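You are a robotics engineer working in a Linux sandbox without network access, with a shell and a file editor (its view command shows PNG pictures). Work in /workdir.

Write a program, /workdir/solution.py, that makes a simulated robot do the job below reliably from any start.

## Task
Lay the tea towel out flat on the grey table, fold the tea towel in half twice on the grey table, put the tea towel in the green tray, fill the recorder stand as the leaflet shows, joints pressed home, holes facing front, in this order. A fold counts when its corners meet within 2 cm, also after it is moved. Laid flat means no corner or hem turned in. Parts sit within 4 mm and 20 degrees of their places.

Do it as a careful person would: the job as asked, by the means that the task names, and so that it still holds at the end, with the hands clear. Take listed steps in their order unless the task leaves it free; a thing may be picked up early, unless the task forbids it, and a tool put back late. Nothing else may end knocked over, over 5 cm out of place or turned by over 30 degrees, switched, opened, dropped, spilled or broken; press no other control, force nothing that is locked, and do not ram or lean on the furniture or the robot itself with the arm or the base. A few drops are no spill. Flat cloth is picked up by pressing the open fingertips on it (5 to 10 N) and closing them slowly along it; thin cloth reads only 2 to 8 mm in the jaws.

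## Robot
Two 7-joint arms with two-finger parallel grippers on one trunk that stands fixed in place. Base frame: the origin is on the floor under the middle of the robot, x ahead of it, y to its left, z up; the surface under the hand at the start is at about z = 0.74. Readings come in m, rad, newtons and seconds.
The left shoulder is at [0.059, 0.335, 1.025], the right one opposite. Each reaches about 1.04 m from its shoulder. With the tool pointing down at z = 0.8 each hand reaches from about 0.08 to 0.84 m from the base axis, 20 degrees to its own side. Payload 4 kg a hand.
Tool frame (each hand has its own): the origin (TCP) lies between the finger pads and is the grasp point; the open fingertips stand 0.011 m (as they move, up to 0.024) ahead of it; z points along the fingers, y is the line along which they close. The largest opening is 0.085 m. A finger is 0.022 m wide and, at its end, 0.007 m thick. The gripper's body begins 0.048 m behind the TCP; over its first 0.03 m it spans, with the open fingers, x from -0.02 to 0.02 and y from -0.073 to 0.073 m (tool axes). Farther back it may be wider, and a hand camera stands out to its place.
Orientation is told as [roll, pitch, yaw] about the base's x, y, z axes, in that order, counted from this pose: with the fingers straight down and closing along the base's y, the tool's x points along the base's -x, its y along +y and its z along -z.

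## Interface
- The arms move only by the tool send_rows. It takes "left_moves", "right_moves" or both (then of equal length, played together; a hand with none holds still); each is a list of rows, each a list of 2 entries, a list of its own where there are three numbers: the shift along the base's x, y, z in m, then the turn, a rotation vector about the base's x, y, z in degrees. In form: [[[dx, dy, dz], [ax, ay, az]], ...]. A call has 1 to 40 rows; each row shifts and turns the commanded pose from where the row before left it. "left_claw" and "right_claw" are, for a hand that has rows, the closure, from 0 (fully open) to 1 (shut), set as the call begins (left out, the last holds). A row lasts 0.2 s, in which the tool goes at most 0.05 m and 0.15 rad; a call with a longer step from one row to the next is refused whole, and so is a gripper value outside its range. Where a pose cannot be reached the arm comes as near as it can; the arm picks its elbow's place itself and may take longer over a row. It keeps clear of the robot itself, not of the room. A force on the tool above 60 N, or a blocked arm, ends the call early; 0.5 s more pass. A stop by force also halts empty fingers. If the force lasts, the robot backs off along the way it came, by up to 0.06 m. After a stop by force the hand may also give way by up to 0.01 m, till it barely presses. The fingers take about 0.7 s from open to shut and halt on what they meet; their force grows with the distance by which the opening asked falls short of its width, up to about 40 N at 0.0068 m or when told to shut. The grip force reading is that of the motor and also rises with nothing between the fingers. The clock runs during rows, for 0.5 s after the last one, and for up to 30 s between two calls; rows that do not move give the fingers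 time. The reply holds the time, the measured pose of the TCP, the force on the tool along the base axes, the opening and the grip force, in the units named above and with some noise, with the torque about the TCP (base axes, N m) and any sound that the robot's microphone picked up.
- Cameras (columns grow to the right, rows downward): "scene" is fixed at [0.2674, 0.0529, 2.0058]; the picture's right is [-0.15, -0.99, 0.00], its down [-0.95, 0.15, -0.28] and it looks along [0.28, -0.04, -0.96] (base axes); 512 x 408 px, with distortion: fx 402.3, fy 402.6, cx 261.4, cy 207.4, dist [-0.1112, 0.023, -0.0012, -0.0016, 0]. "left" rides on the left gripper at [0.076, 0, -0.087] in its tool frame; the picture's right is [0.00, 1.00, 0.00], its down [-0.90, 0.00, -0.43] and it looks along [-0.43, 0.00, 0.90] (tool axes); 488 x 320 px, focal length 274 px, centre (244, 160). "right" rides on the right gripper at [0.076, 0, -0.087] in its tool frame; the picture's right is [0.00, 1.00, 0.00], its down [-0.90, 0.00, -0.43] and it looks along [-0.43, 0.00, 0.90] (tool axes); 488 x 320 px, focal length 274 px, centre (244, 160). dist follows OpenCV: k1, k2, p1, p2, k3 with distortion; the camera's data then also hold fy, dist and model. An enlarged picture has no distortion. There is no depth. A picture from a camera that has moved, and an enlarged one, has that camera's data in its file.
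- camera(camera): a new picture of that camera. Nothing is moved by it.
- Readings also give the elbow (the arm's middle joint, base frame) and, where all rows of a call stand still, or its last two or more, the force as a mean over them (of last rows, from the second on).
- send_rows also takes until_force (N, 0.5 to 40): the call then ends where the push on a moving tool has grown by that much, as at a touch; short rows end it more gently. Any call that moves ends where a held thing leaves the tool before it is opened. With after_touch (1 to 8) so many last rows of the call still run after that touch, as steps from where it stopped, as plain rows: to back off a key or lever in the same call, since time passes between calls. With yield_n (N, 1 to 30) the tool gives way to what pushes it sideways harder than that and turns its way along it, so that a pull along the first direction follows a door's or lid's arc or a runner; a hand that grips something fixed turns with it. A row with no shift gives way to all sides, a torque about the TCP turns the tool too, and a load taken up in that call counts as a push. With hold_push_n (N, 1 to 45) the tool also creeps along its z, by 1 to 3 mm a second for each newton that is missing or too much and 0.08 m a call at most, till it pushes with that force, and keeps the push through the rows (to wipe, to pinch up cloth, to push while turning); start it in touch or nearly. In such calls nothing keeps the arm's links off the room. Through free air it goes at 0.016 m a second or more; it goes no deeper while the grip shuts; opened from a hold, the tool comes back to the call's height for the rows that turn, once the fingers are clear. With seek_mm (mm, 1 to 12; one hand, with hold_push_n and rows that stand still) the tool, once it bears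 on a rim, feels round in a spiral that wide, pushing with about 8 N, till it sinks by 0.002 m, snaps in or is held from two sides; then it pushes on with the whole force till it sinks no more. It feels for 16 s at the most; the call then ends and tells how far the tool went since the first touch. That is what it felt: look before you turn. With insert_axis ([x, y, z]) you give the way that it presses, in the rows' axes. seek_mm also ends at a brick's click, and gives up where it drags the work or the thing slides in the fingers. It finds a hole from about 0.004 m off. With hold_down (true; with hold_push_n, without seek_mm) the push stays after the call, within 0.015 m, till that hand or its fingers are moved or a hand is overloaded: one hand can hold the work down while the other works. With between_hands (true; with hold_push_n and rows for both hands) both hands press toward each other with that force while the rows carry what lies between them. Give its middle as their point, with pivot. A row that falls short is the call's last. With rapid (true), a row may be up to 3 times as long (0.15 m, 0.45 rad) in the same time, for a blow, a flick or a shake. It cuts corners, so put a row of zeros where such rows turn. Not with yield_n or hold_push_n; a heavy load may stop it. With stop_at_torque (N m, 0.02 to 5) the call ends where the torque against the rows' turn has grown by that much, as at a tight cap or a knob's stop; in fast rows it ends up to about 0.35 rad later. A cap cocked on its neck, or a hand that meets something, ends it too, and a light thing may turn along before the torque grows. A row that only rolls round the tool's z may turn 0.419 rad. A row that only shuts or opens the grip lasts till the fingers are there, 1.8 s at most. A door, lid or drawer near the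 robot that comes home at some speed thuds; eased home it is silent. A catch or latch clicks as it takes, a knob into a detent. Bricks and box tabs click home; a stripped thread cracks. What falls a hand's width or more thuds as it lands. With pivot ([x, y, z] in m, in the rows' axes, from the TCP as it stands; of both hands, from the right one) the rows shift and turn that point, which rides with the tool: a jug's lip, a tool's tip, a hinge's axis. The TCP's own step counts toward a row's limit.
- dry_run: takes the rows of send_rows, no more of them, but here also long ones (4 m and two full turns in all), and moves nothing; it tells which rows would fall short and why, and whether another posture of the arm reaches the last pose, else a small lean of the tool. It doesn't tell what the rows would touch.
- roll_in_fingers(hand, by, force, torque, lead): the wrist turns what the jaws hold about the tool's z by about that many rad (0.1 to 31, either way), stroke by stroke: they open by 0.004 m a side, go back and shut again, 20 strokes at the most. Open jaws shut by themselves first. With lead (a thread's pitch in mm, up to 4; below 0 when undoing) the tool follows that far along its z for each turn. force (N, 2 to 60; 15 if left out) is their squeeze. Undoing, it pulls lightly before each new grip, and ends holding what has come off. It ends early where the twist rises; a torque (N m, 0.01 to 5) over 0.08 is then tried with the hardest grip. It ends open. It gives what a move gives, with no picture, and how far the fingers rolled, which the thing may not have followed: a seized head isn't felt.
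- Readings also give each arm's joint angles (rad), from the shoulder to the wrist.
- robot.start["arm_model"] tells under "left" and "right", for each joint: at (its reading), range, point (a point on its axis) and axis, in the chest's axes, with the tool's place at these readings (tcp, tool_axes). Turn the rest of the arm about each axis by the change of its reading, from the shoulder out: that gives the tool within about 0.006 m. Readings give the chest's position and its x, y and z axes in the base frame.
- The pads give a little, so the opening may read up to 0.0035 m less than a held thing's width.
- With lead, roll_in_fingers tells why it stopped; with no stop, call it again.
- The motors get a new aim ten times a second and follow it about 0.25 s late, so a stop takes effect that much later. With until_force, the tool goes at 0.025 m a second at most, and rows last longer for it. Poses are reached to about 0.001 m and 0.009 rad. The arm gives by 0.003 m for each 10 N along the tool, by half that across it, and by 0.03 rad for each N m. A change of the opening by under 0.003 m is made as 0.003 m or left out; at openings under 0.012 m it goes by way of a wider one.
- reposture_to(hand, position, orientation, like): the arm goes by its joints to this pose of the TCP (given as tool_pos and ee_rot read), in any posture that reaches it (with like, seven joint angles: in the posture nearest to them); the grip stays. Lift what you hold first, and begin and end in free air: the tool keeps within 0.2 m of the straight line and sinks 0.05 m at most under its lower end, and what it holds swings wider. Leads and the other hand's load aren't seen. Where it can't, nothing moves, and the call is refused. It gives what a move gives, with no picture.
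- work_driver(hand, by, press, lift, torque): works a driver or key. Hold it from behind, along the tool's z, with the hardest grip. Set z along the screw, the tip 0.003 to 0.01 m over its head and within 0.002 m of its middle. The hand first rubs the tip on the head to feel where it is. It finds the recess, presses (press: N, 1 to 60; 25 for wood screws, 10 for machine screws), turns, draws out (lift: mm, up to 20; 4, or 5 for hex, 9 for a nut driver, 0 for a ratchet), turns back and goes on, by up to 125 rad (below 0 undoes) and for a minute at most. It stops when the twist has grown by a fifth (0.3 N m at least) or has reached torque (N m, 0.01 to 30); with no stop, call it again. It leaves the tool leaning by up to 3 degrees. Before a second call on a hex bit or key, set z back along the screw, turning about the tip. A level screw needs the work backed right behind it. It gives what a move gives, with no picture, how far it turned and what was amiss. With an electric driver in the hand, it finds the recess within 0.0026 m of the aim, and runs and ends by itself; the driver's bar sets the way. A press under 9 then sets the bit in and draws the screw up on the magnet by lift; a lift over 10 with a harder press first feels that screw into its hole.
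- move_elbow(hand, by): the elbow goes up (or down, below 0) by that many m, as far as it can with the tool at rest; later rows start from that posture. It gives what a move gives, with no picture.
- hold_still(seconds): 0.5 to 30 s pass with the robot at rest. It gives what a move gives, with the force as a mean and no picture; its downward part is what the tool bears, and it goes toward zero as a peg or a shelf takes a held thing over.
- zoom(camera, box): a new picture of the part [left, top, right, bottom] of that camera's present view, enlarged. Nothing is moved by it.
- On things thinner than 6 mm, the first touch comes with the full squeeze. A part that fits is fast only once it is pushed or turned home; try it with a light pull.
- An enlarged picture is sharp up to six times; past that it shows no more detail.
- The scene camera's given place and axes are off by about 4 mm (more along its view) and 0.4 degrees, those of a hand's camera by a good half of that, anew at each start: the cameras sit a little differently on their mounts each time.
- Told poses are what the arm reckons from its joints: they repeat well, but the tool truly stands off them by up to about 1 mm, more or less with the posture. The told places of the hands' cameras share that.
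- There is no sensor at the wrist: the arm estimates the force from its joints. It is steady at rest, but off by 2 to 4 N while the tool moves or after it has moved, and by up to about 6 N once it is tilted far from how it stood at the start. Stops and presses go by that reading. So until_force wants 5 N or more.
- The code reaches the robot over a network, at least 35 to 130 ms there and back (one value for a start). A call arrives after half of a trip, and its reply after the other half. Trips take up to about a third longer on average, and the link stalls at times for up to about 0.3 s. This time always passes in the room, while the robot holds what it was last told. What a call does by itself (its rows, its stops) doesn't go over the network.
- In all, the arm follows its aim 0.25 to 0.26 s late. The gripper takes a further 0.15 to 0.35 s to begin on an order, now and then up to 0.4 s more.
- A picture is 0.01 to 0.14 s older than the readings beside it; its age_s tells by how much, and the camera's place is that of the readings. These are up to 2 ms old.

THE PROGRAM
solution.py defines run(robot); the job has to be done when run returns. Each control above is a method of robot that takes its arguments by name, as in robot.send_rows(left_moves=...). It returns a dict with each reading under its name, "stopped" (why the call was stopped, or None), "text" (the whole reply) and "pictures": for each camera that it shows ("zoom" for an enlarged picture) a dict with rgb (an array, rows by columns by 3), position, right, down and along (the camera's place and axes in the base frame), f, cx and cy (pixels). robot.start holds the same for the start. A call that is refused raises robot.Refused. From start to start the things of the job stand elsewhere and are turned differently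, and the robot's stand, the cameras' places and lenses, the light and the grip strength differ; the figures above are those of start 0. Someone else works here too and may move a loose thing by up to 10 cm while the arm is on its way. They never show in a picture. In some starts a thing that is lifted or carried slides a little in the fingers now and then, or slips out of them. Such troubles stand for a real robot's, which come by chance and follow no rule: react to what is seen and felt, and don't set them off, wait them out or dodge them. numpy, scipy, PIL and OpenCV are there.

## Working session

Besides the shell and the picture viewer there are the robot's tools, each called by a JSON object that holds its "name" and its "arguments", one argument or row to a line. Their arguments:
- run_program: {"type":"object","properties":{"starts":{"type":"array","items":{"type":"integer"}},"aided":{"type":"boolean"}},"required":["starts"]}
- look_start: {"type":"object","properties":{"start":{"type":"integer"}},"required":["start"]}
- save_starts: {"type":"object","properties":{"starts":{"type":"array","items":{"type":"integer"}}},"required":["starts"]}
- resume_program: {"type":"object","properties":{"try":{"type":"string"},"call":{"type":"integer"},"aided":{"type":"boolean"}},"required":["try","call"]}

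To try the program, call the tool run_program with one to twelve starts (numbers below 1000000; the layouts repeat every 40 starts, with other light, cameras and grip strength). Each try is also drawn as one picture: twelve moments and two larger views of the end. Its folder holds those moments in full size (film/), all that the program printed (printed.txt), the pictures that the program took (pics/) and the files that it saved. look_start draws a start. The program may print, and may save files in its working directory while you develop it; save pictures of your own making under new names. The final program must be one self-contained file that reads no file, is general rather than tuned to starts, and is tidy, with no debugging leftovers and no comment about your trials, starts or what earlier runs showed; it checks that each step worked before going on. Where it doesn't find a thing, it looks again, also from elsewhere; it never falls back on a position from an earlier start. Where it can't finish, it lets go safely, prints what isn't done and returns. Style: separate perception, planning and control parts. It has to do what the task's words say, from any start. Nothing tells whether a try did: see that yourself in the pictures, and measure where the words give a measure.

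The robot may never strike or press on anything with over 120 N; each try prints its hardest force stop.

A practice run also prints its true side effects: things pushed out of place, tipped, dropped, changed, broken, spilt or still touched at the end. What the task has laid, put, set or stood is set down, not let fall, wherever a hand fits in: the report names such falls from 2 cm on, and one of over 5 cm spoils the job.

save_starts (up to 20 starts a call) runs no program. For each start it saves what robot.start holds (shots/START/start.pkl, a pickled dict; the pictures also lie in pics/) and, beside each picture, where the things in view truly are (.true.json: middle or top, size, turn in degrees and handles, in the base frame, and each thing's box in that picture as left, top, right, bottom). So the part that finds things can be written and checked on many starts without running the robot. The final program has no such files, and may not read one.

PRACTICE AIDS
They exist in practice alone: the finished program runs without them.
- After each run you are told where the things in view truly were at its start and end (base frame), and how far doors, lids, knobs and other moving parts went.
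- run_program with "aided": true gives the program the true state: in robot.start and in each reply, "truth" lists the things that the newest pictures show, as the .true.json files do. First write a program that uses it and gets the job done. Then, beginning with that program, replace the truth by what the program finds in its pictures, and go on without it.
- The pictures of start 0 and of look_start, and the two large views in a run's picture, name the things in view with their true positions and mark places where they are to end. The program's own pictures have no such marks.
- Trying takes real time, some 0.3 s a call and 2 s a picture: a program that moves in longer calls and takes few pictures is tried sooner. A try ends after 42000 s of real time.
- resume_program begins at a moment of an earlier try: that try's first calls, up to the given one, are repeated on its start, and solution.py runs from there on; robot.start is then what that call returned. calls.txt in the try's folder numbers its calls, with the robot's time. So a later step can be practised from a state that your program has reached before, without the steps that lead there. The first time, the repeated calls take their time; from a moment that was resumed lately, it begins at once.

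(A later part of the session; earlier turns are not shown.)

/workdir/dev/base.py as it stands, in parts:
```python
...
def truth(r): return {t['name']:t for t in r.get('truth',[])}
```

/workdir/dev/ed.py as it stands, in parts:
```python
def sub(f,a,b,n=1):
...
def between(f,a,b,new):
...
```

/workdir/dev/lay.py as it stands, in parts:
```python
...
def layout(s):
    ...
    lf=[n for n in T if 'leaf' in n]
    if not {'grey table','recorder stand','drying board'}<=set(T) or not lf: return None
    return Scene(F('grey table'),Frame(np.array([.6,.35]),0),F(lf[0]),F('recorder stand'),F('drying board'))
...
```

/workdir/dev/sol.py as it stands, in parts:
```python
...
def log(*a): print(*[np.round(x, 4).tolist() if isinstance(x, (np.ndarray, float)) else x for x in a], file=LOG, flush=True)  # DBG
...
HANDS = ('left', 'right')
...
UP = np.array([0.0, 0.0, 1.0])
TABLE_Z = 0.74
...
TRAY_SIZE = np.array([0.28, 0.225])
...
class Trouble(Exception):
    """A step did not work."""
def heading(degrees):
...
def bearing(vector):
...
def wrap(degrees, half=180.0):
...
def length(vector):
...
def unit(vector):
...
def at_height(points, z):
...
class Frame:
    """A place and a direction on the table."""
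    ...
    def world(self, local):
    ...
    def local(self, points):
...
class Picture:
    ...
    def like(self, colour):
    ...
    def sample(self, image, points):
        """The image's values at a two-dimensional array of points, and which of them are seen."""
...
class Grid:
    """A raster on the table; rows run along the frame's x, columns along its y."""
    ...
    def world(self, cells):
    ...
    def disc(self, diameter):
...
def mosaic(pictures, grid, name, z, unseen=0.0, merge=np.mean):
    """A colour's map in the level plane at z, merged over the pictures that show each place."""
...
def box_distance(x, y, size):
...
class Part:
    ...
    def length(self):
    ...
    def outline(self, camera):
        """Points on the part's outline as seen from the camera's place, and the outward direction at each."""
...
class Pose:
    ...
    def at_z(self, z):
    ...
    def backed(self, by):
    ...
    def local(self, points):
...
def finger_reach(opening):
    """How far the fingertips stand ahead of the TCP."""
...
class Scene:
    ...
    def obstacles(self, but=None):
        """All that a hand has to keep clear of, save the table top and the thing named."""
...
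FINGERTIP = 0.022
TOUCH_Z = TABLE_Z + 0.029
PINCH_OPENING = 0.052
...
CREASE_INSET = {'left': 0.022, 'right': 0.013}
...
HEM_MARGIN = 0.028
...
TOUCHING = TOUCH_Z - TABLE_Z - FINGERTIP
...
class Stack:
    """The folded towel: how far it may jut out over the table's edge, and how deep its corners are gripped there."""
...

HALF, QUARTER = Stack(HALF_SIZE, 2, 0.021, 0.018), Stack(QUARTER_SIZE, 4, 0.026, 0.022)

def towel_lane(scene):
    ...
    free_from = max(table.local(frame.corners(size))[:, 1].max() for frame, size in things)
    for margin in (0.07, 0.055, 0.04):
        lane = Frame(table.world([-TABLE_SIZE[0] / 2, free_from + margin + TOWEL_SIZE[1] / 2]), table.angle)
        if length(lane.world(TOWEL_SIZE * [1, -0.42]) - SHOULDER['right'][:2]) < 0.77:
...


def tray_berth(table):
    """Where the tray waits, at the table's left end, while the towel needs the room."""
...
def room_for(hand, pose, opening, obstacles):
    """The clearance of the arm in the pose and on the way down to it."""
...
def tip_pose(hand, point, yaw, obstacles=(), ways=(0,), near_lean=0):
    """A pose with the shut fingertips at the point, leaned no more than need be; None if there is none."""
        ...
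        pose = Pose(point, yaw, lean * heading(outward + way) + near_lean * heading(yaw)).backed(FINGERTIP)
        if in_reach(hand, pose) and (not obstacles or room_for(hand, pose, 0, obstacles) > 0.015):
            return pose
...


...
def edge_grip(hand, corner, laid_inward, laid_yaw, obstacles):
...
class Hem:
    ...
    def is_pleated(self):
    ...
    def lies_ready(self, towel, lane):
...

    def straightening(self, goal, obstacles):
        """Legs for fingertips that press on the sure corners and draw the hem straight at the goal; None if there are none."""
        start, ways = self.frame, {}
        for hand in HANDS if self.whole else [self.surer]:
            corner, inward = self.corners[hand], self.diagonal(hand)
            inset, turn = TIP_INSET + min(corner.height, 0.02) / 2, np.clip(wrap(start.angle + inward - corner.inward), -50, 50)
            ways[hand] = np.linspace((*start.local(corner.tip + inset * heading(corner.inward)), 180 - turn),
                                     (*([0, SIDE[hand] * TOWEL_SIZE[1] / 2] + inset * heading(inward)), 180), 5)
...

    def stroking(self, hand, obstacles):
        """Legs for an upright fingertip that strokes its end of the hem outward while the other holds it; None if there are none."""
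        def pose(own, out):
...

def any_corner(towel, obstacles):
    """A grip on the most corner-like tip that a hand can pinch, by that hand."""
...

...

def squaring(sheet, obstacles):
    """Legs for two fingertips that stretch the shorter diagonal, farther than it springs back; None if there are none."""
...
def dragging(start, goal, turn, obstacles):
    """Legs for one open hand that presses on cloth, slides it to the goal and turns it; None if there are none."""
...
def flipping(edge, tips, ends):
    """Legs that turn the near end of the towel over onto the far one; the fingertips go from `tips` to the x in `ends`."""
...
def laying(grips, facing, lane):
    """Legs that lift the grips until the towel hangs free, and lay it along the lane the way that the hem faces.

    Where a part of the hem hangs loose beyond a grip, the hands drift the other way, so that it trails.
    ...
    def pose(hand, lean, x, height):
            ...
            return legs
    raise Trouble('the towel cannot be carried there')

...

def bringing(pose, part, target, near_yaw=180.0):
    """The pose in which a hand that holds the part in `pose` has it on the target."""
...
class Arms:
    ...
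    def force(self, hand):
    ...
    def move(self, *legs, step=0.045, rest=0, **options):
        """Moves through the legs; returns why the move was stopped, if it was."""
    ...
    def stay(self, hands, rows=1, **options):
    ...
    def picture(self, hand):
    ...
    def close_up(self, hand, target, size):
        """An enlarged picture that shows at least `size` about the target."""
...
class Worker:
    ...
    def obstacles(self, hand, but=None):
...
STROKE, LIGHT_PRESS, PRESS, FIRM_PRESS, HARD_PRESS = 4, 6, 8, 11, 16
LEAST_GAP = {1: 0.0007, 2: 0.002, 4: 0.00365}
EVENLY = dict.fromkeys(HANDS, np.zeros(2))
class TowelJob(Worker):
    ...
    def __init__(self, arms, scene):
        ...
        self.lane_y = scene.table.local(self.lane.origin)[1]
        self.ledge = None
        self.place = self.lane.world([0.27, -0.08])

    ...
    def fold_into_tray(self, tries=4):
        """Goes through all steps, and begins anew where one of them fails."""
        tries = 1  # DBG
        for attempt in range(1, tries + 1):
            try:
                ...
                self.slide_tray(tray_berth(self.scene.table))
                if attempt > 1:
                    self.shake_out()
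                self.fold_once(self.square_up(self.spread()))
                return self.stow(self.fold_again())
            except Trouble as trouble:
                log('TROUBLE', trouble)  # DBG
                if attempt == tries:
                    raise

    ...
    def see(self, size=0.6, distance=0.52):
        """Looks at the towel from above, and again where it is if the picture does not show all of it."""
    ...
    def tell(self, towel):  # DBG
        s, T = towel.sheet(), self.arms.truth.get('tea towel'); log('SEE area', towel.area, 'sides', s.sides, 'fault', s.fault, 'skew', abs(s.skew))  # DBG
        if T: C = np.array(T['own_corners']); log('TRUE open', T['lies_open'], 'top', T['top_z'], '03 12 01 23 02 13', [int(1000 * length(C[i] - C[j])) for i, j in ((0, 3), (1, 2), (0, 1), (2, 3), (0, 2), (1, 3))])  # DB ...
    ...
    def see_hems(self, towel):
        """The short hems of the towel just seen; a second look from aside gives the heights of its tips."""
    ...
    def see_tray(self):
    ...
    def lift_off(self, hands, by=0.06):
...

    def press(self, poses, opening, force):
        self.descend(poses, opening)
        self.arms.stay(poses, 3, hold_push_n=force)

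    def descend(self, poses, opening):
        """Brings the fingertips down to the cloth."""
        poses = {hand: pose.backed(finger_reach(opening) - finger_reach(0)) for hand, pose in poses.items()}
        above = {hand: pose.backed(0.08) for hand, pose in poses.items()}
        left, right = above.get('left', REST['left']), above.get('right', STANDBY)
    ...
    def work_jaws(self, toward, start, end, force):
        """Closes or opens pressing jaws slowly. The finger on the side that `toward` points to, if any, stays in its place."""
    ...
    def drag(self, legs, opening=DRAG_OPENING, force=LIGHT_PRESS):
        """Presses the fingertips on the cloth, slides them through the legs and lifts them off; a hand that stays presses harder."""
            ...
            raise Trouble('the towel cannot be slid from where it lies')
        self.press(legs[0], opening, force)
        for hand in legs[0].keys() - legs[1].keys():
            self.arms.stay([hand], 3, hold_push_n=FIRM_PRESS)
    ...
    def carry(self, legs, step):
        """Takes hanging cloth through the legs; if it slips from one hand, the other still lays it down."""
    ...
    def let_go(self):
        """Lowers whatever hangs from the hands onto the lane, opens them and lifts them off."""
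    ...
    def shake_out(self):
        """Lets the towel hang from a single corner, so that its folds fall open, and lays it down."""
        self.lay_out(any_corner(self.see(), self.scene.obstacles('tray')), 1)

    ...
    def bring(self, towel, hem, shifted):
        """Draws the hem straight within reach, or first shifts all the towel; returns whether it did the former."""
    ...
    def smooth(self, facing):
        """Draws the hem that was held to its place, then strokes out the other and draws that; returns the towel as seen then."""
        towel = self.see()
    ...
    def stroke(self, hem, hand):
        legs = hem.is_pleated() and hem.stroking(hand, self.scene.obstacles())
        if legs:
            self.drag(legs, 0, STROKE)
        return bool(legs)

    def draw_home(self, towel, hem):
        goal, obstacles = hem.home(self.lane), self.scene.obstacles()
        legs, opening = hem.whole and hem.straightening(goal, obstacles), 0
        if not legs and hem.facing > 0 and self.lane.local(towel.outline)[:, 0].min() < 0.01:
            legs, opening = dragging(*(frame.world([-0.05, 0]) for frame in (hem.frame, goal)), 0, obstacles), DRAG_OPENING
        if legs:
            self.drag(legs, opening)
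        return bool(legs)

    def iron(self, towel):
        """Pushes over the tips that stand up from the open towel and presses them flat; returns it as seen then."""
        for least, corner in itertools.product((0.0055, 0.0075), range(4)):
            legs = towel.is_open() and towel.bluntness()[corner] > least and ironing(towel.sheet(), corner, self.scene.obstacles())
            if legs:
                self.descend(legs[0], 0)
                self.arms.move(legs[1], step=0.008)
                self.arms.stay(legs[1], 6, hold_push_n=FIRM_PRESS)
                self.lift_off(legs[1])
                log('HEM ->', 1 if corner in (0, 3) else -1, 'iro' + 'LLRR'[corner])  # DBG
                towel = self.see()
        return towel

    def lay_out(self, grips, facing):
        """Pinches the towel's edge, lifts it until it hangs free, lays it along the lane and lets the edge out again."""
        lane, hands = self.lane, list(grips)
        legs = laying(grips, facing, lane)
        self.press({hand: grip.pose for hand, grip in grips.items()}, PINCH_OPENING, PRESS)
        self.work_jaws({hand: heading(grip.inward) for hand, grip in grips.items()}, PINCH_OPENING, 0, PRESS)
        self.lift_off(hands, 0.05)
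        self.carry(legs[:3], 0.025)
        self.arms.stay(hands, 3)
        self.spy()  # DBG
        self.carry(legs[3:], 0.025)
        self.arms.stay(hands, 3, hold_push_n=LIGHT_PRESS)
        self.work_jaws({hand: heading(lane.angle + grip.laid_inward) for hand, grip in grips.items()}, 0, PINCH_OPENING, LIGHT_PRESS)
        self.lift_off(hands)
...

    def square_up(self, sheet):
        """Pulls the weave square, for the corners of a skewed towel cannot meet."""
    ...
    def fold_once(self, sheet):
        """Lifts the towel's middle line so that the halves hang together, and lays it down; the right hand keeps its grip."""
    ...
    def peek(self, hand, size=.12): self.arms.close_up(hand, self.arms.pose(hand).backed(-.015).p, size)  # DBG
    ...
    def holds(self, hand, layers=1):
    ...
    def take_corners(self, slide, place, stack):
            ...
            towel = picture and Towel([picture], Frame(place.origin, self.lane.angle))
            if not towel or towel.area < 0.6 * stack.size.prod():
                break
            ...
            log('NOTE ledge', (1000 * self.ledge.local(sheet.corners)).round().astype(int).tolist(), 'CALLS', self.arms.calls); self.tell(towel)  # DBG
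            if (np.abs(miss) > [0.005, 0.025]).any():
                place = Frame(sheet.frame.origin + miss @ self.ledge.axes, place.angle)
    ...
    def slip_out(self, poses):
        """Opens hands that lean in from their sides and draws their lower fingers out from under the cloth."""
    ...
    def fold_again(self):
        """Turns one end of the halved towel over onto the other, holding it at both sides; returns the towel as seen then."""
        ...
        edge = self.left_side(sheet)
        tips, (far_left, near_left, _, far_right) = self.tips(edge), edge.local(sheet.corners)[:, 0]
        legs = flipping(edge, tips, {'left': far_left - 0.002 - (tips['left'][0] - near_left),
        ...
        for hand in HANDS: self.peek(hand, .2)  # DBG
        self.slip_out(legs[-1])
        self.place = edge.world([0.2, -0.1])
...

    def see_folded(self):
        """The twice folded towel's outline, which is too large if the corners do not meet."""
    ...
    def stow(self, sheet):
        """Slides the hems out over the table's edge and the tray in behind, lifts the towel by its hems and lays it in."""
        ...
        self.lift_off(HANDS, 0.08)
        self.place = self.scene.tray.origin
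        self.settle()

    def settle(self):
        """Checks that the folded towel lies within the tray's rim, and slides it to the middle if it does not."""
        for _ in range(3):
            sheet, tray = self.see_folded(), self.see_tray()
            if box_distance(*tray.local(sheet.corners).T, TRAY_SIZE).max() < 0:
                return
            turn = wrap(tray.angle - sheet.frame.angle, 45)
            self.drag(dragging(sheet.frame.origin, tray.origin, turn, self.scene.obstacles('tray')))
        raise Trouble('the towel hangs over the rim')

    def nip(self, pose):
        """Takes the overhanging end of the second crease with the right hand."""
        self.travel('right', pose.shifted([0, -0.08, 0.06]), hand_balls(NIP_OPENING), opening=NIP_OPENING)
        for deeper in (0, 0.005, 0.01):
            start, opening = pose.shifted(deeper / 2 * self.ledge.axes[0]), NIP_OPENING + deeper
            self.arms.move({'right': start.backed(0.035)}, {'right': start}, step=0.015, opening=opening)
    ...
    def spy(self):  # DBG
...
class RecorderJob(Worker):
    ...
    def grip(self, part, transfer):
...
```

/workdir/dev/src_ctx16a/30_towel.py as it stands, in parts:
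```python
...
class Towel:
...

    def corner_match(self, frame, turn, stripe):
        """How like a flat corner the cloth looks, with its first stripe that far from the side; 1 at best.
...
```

```bash
cd /workdir/dev; grep -h -A1 "NOTE ledge" ../runs/09[45]*/log.txt | grep SEE | awk '$3>0.04' | sed -E 's/SEE area //; s/ skew.*//; s/0\.//g' | tail -22 | paste - - ; cat ed.py
```

```text
0563 sides [1969, 2973, 1911, 2829] fault 0207	0554 sides [1962, 2819, 1922, 2875] fault 0217
0566 sides [1965, 301, 1914, 2824] fault 0194	0558 sides [1949, 2939, 1921, 2824] fault 0187
0562 sides [1949, 2904, 1928, 2913] fault 0247	0561 sides [1952, 2926, 1928, 2852] fault 0226
0555 sides [1933, 2906, 1892, 289] fault 0235	056 sides [1935, 2986, 1894, 2859] fault 0245
0537 sides [1903, 2749, 1914, 2885] fault 0254	055 sides [1914, 2922, 1896, 2855] fault 0216
0552 sides [194, 2896, 1903, 2846] fault 0228	0559 sides [1929, 3011, 1906, 2825] fault 0244
0546 sides [1895, 2894, 1901, 2857] fault 0242	055 sides [1897, 2945, 1901, 2849] fault 0245
057 sides [1981, 3005, 1925, 283] fault 0201	056 sides [1961, 2871, 1921, 2901] fault 0231
0569 sides [1982, 2949, 1891, 2916] fault 0171	0572 sides [1978, 2979, 19, 2912] fault 0191
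0564 sides [1957, 2957, 1915, 2869] fault 0226	0553 sides [1945, 2847, 1937, 2861] fault 0238
0566 sides [1918, 3005, 1964, 2848] fault 0252	0569 sides [1953, 2972, 1947, 286] fault 0192
def sub(f,a,b,n=1):
    import glob
    f=glob.glob('/workdir/src/'+f+'*')[0]; t=open(f).read(); assert t.count(a)>=1 and (n==0 or t.count(a)==n),(f,t.count(a),a[:60]); open(f,'w').write(t.replace(a,b))
def between(f,a,b,new):
    import glob
    f=glob.glob('/workdir/src/'+f+'*')[0]; t=open(f).read(); i=t.index(a); j=t.index(b,i+1) if b else len(t); open(f,'w').write(t[:i]+new+t[j:])
```

```bash
cd /workdir/dev; python - <<'E'
from ed import *
# ---- perception
sub('30','''    def corner_match(self''','''    def lies_like(self, other):
        """Whether its outline is much the same as that of an earlier view."""
        apart = np.linalg.norm(self.outline[::4, None] - other.outline[::4], axis=2)
        return max(apart.min(0).max(), apart.min(1).max()) < 0.022

    def corner_match(self''')
open('/workdir/src/30_towel.py','a').write('''

def yellow_places(picture, grid, z):
    yellow = (mosaic([picture], grid, 'yellow', z) > 0.5).astype(np.uint8)
    return grid.frame.local(grid.points[cv2.morphologyEx(yellow, cv2.MORPH_OPEN, grid.disc(0.003)) > 0])


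def far_left_corner(picture, frame):
    """How far along the frame's x a lying corner is that was expected at its origin."""
    places = yellow_places(picture, Grid(frame, (0.04, 0.026), 0.001), CLOTH_Z)
    return places[np.argmax(places @ [1, 0.8]), 0] if len(places) else 0.0


def held_corner(picture, pose):
    """How far a held corner stands beyond the middle of the pads, judged by where its hem leaves the fingertips."""
    beyond = np.arange(-0.012, 0.034, 0.001)
    line = pose.world([[(-x, 0, finger_reach(0) + ahead) for x in beyond] for ahead in (0.002, 0.004, 0.006)])
    hem = beyond[picture.sample(picture.like('yellow'), line)[0].mean(0) > 0.5]
    return 0.65 * (hem.max() if len(hem) else 0.016) - 0.001
''')
# ---- planning
sub('60',"HALF, QUARTER = Stack(HALF_SIZE, 2, 0.021, 0.018), Stack(QUARTER_SIZE, 4, 0.026, 0.022)","HALF, QUARTER = Stack(HALF_SIZE, 2, 0.022, 0.019), Stack(QUARTER_SIZE, 4, 0.025, 0.025)")
sub('60','''    for margin in (0.07, 0.055, 0.04):
''','''    spare = table.local(tray_berth(table).origin)[1] - TRAY_SIZE[1] / 2 - TOWEL_SIZE[1] - free_from
    for margin in np.minimum((0.07, 0.055, 0.04), spare / 2):
''')
sub('60',"room_for(hand, pose, 0, obstacles) > 0.015","room_for(hand, pose, 0, obstacles) > 0.01")
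between('60','''    def straightening(self''','''        start, ways = self.frame, {}''','''    def straightening(self, goal, obstacles):
        """Legs for fingertips that press on the sure corners and draw the hem straight near the goal; None if there are none."""
        goals = (Frame(goal.world([0, aside]), goal.angle) for aside in (0, -0.02, 0.02))
        return next(filter(None, (self.drawing(goal, obstacles) for goal in goals)), None)

    def drawing(self, goal, obstacles):
''')
between('60','def any_corner','def squaring','''def any_corner(towel, lane, obstacles):
    """A grip on the most corner-like tip that a hand can pinch and carry, by that hand."""
    corners = sorted(towel.corners().values(), key=lambda corner: -corner.sharp)
    for corner, hand, laid_yaw in itertools.product(corners, HANDS, (90, 270)):
        grips = {hand: edge_grip(hand, corner, 180, laid_yaw, obstacles)}
        if grips[hand] and laying(grips, 1, lane):
            return grips
    raise Trouble('no corner of the towel can be reached')


def ironing(sheet, corner, obstacles, height=0.001, sweep=0.06):
    """Legs for fingertips that go out along a corner's diagonal, just clear of the cloth; None if there are none."""
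    hand, tip = HANDS[corner // 2], sheet.corners[corner]
    inward = bearing(unit(sheet.corners[[corner - 1, corner - 3]] - tip).sum(0))
    poses = [tip_pose(hand, at_height(tip + inset * heading(inward), TABLE_Z + TOUCHING), 180 + wrap(inward + 90, 90), obstacles,
                      (0, -30, 30)) for inset in (sweep, 0.004)]
    return None if None in poses else [{hand: pose.shifted(UP * (height + 0.011 * heading(length(pose.lean))[1]))} for pose in poses]


''')
sub('60','''    """Legs that lift the grips until the towel hangs free, and lay it along the lane the way that the hem faces.
''','''    """Legs that lift the grips until the towel hangs free, and lay it the way that the hem faces; None if there are none.
''')
sub('60',"    raise Trouble('the towel cannot be carried there')","    return None")
# ---- control
sub('80',"LEAST_GAP = {1: 0.0007, 2: 0.002, 4: 0.00365}","LEAST_GAP = {1: 0.0007, 2: 0.002, 4: 0.0037}")
sub('80','''                if attempt > 1:
                    self.shake_out()
                self.fold_once(self.square_up(self.spread()))
                return self.stow(self.fold_again())
''','''                if attempt > 1 and self.see().openness < 0.4:
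                    self.shake_out()
                self.fold_once(self.square_up(self.spread()))
                self.stow(self.fold_again())
                if attempt == 1 and getattr(self, 'again', 0): log('TROUBLE again'); continue  # DBG
                return
''')
sub('80',"        tries = 1  # DBG\n","")
sub('80',"                if attempt == tries:\n","                if self.arms.calls > getattr(self, 'cap', 450): raise  # DBG\n                if attempt == tries:\n")
between('80','''    def press(self''','''    def descend''','''    def press(self, poses, opening, force):
        """Presses the fingertips on the cloth; returns that force as the arms read it, for their readings are off."""
        self.descend(poses, opening)
        readings = {hand: force + float(np.clip(self.arms.force(hand)[2], 0, 4)) for hand in poses}
        self.arms.stay(poses, 3, hold_push_n=min(readings.values()))
        return readings

''')
sub('80','''        self.press(legs[0], opening, force)
        for hand in legs[0].keys()''','''        readings = self.press(legs[0], opening, force)
        for hand in legs[0].keys()''')
sub('80','''                       hold_push_n=force)
        self.lift_off(legs[0])''','''                       hold_push_n=float(np.mean([readings[hand] for hand in legs[1]])))
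        self.lift_off(legs[0])''')
between('80','''        self.lay_out(any_corner(''','''    def bring''','''        self.lay_out(any_corner(self.see(), self.lane, self.scene.obstacles('tray')), 1)

    def spread(self):
        """Lays the towel out by its short hems in turn, and tidies it, until it lies flat; returns it as seen then."""
        towel, far_favour = self.see(), 1.2
        for _ in range(12):
            if self.arms.calls > getattr(self, 'cap', 450) + 100: break  # DBG
            try:
                facing = self.take_up(towel, far_favour)
                towel, far_favour = self.iron(self.smooth(facing)), np.clip(far_favour - 1.7 * facing, -2.2, 2.9)
            except Trouble as trouble:
                log('TROUBLE spreading', trouble)  # DBG
                self.let_go()
                towel, far_favour = self.see(), -far_favour
            if towel.is_flat():
                log('FLAT')  # DBG
                return towel.sheet()
        raise Trouble('the towel does not lie flat')

    def take_up(self, towel, far_favour):
        """Brings the better short hem into place and lays the towel out by it; returns the way that it faces."""
        straightened = shifted = False
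        stuck = set()
        for keep in (2, 2, 2, -3, 3, 3, 3):
            hems = [hem for hem in self.see_hems(towel).values() if hem.facing not in stuck]
            hem = max(hems, key=lambda hem: hem.merit + far_favour * (hem.facing > 0), default=None)
            if hem is None:
                break
            ready = hem.lies_ready(towel, self.lane) or (straightened and (was_whole or not hem.whole))
            grips = ready and hem.grips(towel, self.scene.obstacles())
            if not (grips and laying(grips, hem.facing, self.lane)):
                straightened = self.bring(towel, hem, shifted)
            elif self.lay_out(grips, hem.facing):
                log('HEM ->', hem.facing, 'laid')  # DBG
                return hem.facing
            else:
                log('HEM ->', hem.facing, 'miss')  # DBG
                straightened = False
            before, towel = towel, self.see()
            far_favour, shifted, was_whole = keep * hem.facing, not straightened, hem.whole
            if towel.lies_like(before) and (ready or shifted):
                stuck.add(hem.facing)
                straightened = False
        self.shake_out()
        log('HEM ->', 1, 'shaken')  # DBG
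        return 1

''')
between('80','''        """Draws the hem that was held''','''    def draw_home''','''        """Draws the hem that was held to its place, then strokes out the near hem and draws the other; returns the towel as seen then."""
        towel = self.see()
        for way, hand in ((facing, None), (-1, 'left'), (-1, 'right'), (-facing, None)):
            hem = not towel.is_flat() and self.see_hems(towel).get(way)
            if hem and (self.stroke(hem, hand) if hand else self.draw_home(towel, hem)):
                log('HEM ->', way, hand or 'drawn')  # DBG
                self.place = self.lane.world([HEM_MARGIN + HALF_SIZE[0], 0])
                towel = self.see()
        return towel

    def stroke(self, hem, hand):
        legs = hem.is_pleated() and hem.stroking(hand, self.scene.obstacles())
        if legs:
            self.drag(legs, 0, STROKE)
        return bool(legs)

''')
between('80','''            if legs:
                self.descend(legs[0], 0)''','''    def square_up''','''            if legs:
                self.iron_tip(legs)
                log('HEM ->', 1 if corner in (0, 3) else -1, 'iro' + 'LLRR'[corner])  # DBG
                towel = self.see()
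        return towel

    def iron_tip(self, legs):
        self.descend(legs[0], 0)
        self.arms.move(legs[1], step=0.008)
        self.arms.stay(legs[1], 7, hold_push_n=FIRM_PRESS)
        self.lift_off(legs[1])

    def lay_out(self, grips, facing):
        """Pinches the towel's edge, lifts it, lays it along the lane and lets the edge out; returns whether the pinches held."""
        hands, legs = list(grips), laying(grips, facing, self.lane)
        inward = {hand: heading(grip.inward) for hand, grip in grips.items()}
        self.press({hand: grip.pose for hand, grip in grips.items()}, PINCH_OPENING, self.pinch_press)
        self.work_jaws(inward, PINCH_OPENING, 0, self.pinch_press)
        self.lift_off(hands, 0.05)
        held = all(map(self.holds, hands))
        if held:
            self.carry(legs[:3], 0.025)
            self.arms.stay(hands, 3)
            self.spy()  # DBG
            self.carry(legs[3:], 0.025)
            inward = {hand: heading(self.lane.angle + grip.laid_inward) for hand, grip in grips.items()}
        else:
            self.arms.move({hand: self.arms.pose(hand).at_z(TOUCH_Z + 0.004) for hand in hands}, step=0.02)
        self.arms.stay(hands, 3, hold_push_n=LIGHT_PRESS)
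        self.work_jaws(inward, 0, PINCH_OPENING, LIGHT_PRESS)
        self.lift_off(hands)
        self.place, self.pinch_press = self.lane.world([0.2, 0]), PRESS if held else FIRM_PRESS
        return held

''')
sub('80',"        self.ledge = None\n","        self.ledge, self.pinch_press = None, PRESS\n")
sub('80',"            if not towel or towel.area < 0.6 * stack.size.prod():","            if not (towel and towel.area > 0.01 and towel.sheet().measures(stack.size, 0.045, 0.022)):")
sub('80',"if (np.abs(miss) > [0.005, 0.025]).any():","if (np.abs(miss) > [0.004, 0.025]).any():")
between('80','''        tips, (far_left, near_left''','''        self.slip_out(legs[-1])''','''        tips, (far_left, _, _, far_right) = self.tips(edge), edge.local(sheet.corners)
        ends = {'left': far_left[0] - 0.014, 'right': far_right[0] - 0.002 - CREASE_INSET['right']}
        self.arms.move(*flipping(edge, tips, ends)[:-1], step=0.015, rest=1)
        legs = flipping(edge, tips, {**ends, 'left': far_left[0] + self.aim(Frame(edge.world(far_left), edge.angle))})
        self.arms.move(*legs[-2:], step=0.012)
        for hand in HANDS: self.peek(hand, .2)  # DBG
''')
sub('80','''    def see_folded(self):''','''    def aim(self, corner):
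        """Where the left fingertips have to end, along the frame of the lying corner, for the held one to meet it."""
        left = self.arms.pose('left')
        lying = far_left_corner(self.arms.close_up('left', at_height(corner.origin, CLOTH_Z), 0.12), corner)
        held = held_corner(self.arms.close_up('right', left.backed(-FINGERTIP).p, 0.14), left)
        log('NOTE aim', lying, held, 'true', (1000 * corner.local(np.array(self.arms.truth['tea towel']['own_corners']))).round().tolist() if self.arms.truth else '')  # DBG
        return float(np.clip(lying, -0.014, 0.008)) - held - 0.001

    def see_folded(self):''')
sub('80','''        self.spy()  # DBG
        self.carry(legs[5:], 0.015)
''','''        self.spy()  # DBG
        self.carry(legs[5:], 0.015)
        together = self.holds('left', QUARTER.layers)
''')
sub('80','''        self.place = self.scene.tray.origin
        self.settle()
''','''        self.place = self.scene.tray.origin
        if not together:
            raise Trouble('the corners have come apart')
        self.settle()
''')
between('80','''    def settle(self):''','''    def nip''','''    def settle(self):
        """Slides the folded towel to the middle of the tray unless it lies within the rim, and presses its corners together."""
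        for _ in range(3):
            tray, sheet = self.see_tray(), self.see_folded()
            if box_distance(*tray.local(sheet.corners).T, TRAY_SIZE).max() < 0:
                legs = ironing(sheet, 1, self.scene.obstacles(), 0.011, 0.035)
                if legs:
                    self.iron_tip(legs)
                    self.see_folded()
                return
            turn = wrap(tray.angle - sheet.frame.angle, 45)
            self.drag(dragging(sheet.frame.origin, tray.origin, turn, self.scene.obstacles('tray')))
        raise Trouble('the towel hangs over the rim')

''')
E
grep -n "except Trouble as trouble:" ../src/*.py; python build.py; cat x3.py
```

```text
../src/80_towel.py:24:        except Trouble as trouble:
../src/80_towel.py:29:        except Trouble as trouble:
../src/80_towel.py:45:            except Trouble as trouble:
../src/80_towel.py:167:        except Trouble as trouble:
../src/80_towel.py:195:            except Trouble as trouble:
../src/90_recorder.py:36:            except Trouble as trouble:
../src/90_recorder.py:108:            except Trouble as trouble:
../src/99_run.py:20:    except Trouble as trouble:


def run(robot):
    try:
        arms=Arms(robot); scene=survey(arms)
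        pickle.dump((arms.mount,arms.grey,[(f.origin,f.angle) for f in (scene.table,scene.tray,scene.leaflet,scene.stand,scene.board)]),open('state.pkl','wb'))
        job=TowelJob(arms,scene); log('lane',job.lane); TowelJob.fold_into_tray.__defaults__=(1,)
        arms.watch=1; log('NOTE',job.run())
    except Exception:
        import traceback; log(traceback.format_exc())
    finally: pickle.dump(KEEP,open('views.pkl','wb'))
```

```bash
cd /workdir && wc -l src/*.py && python dev/build.py && python -m py_compile dev/sol.py && cat dev/build.py && cat dev/b.sh && cat dev/x3.py && (python -m pyflakes dev/sol.py 2>&1 | head -30)
```

```text
    90 src/00_head.py
   132 src/10_picture.py
   176 src/20_scene.py
   215 src/30_towel.py
   261 src/40_parts.py
   258 src/50_reach.py
    52 src/55_scene.py
   427 src/60_cloth.py
   172 src/65_grasps.py
   130 src/70_arms.py
    62 src/75_survey.py
   518 src/80_towel.py
   346 src/90_recorder.py
    25 src/99_run.py
  2864 total
import glob,sys
t=''.join(open(f).read() for f in sorted(glob.glob('/workdir/src/*.py')))
open('/workdir/dev/sol.py','w').write(t)
if 'final' in sys.argv: t=''.join(l for l in t.splitlines(True) if not l.rstrip().endswith('# DBG'))
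if 'final' in sys.argv or 'dev' in sys.argv:
    if 'dev' in sys.argv and len(sys.argv)>2: t+=open(sys.argv[2]).read()
    open('/workdir/solution.py','w').write(t.rstrip()+'\n')
#!/bin/bash
cd /workdir; cat dev/xr.py dev/$1.py > /tmp/x.py; python dev/build.py dev /tmp/x.py; python -m py_compile solution.py


def run(robot):
    try:
        arms=Arms(robot); scene=survey(arms)
        pickle.dump((arms.mount,arms.grey,[(f.origin,f.angle) for f in (scene.table,scene.tray,scene.leaflet,scene.stand,scene.board)]),open('state.pkl','wb'))
        job=TowelJob(arms,scene); log('lane',job.lane); TowelJob.fold_into_tray.__defaults__=(1,)
        arms.watch=1; log('NOTE',job.run())
    except Exception:
        import traceback; log(traceback.format_exc())
    finally: pickle.dump(KEEP,open('views.pkl','wb'))
python3.13: No module named pyflakes
```

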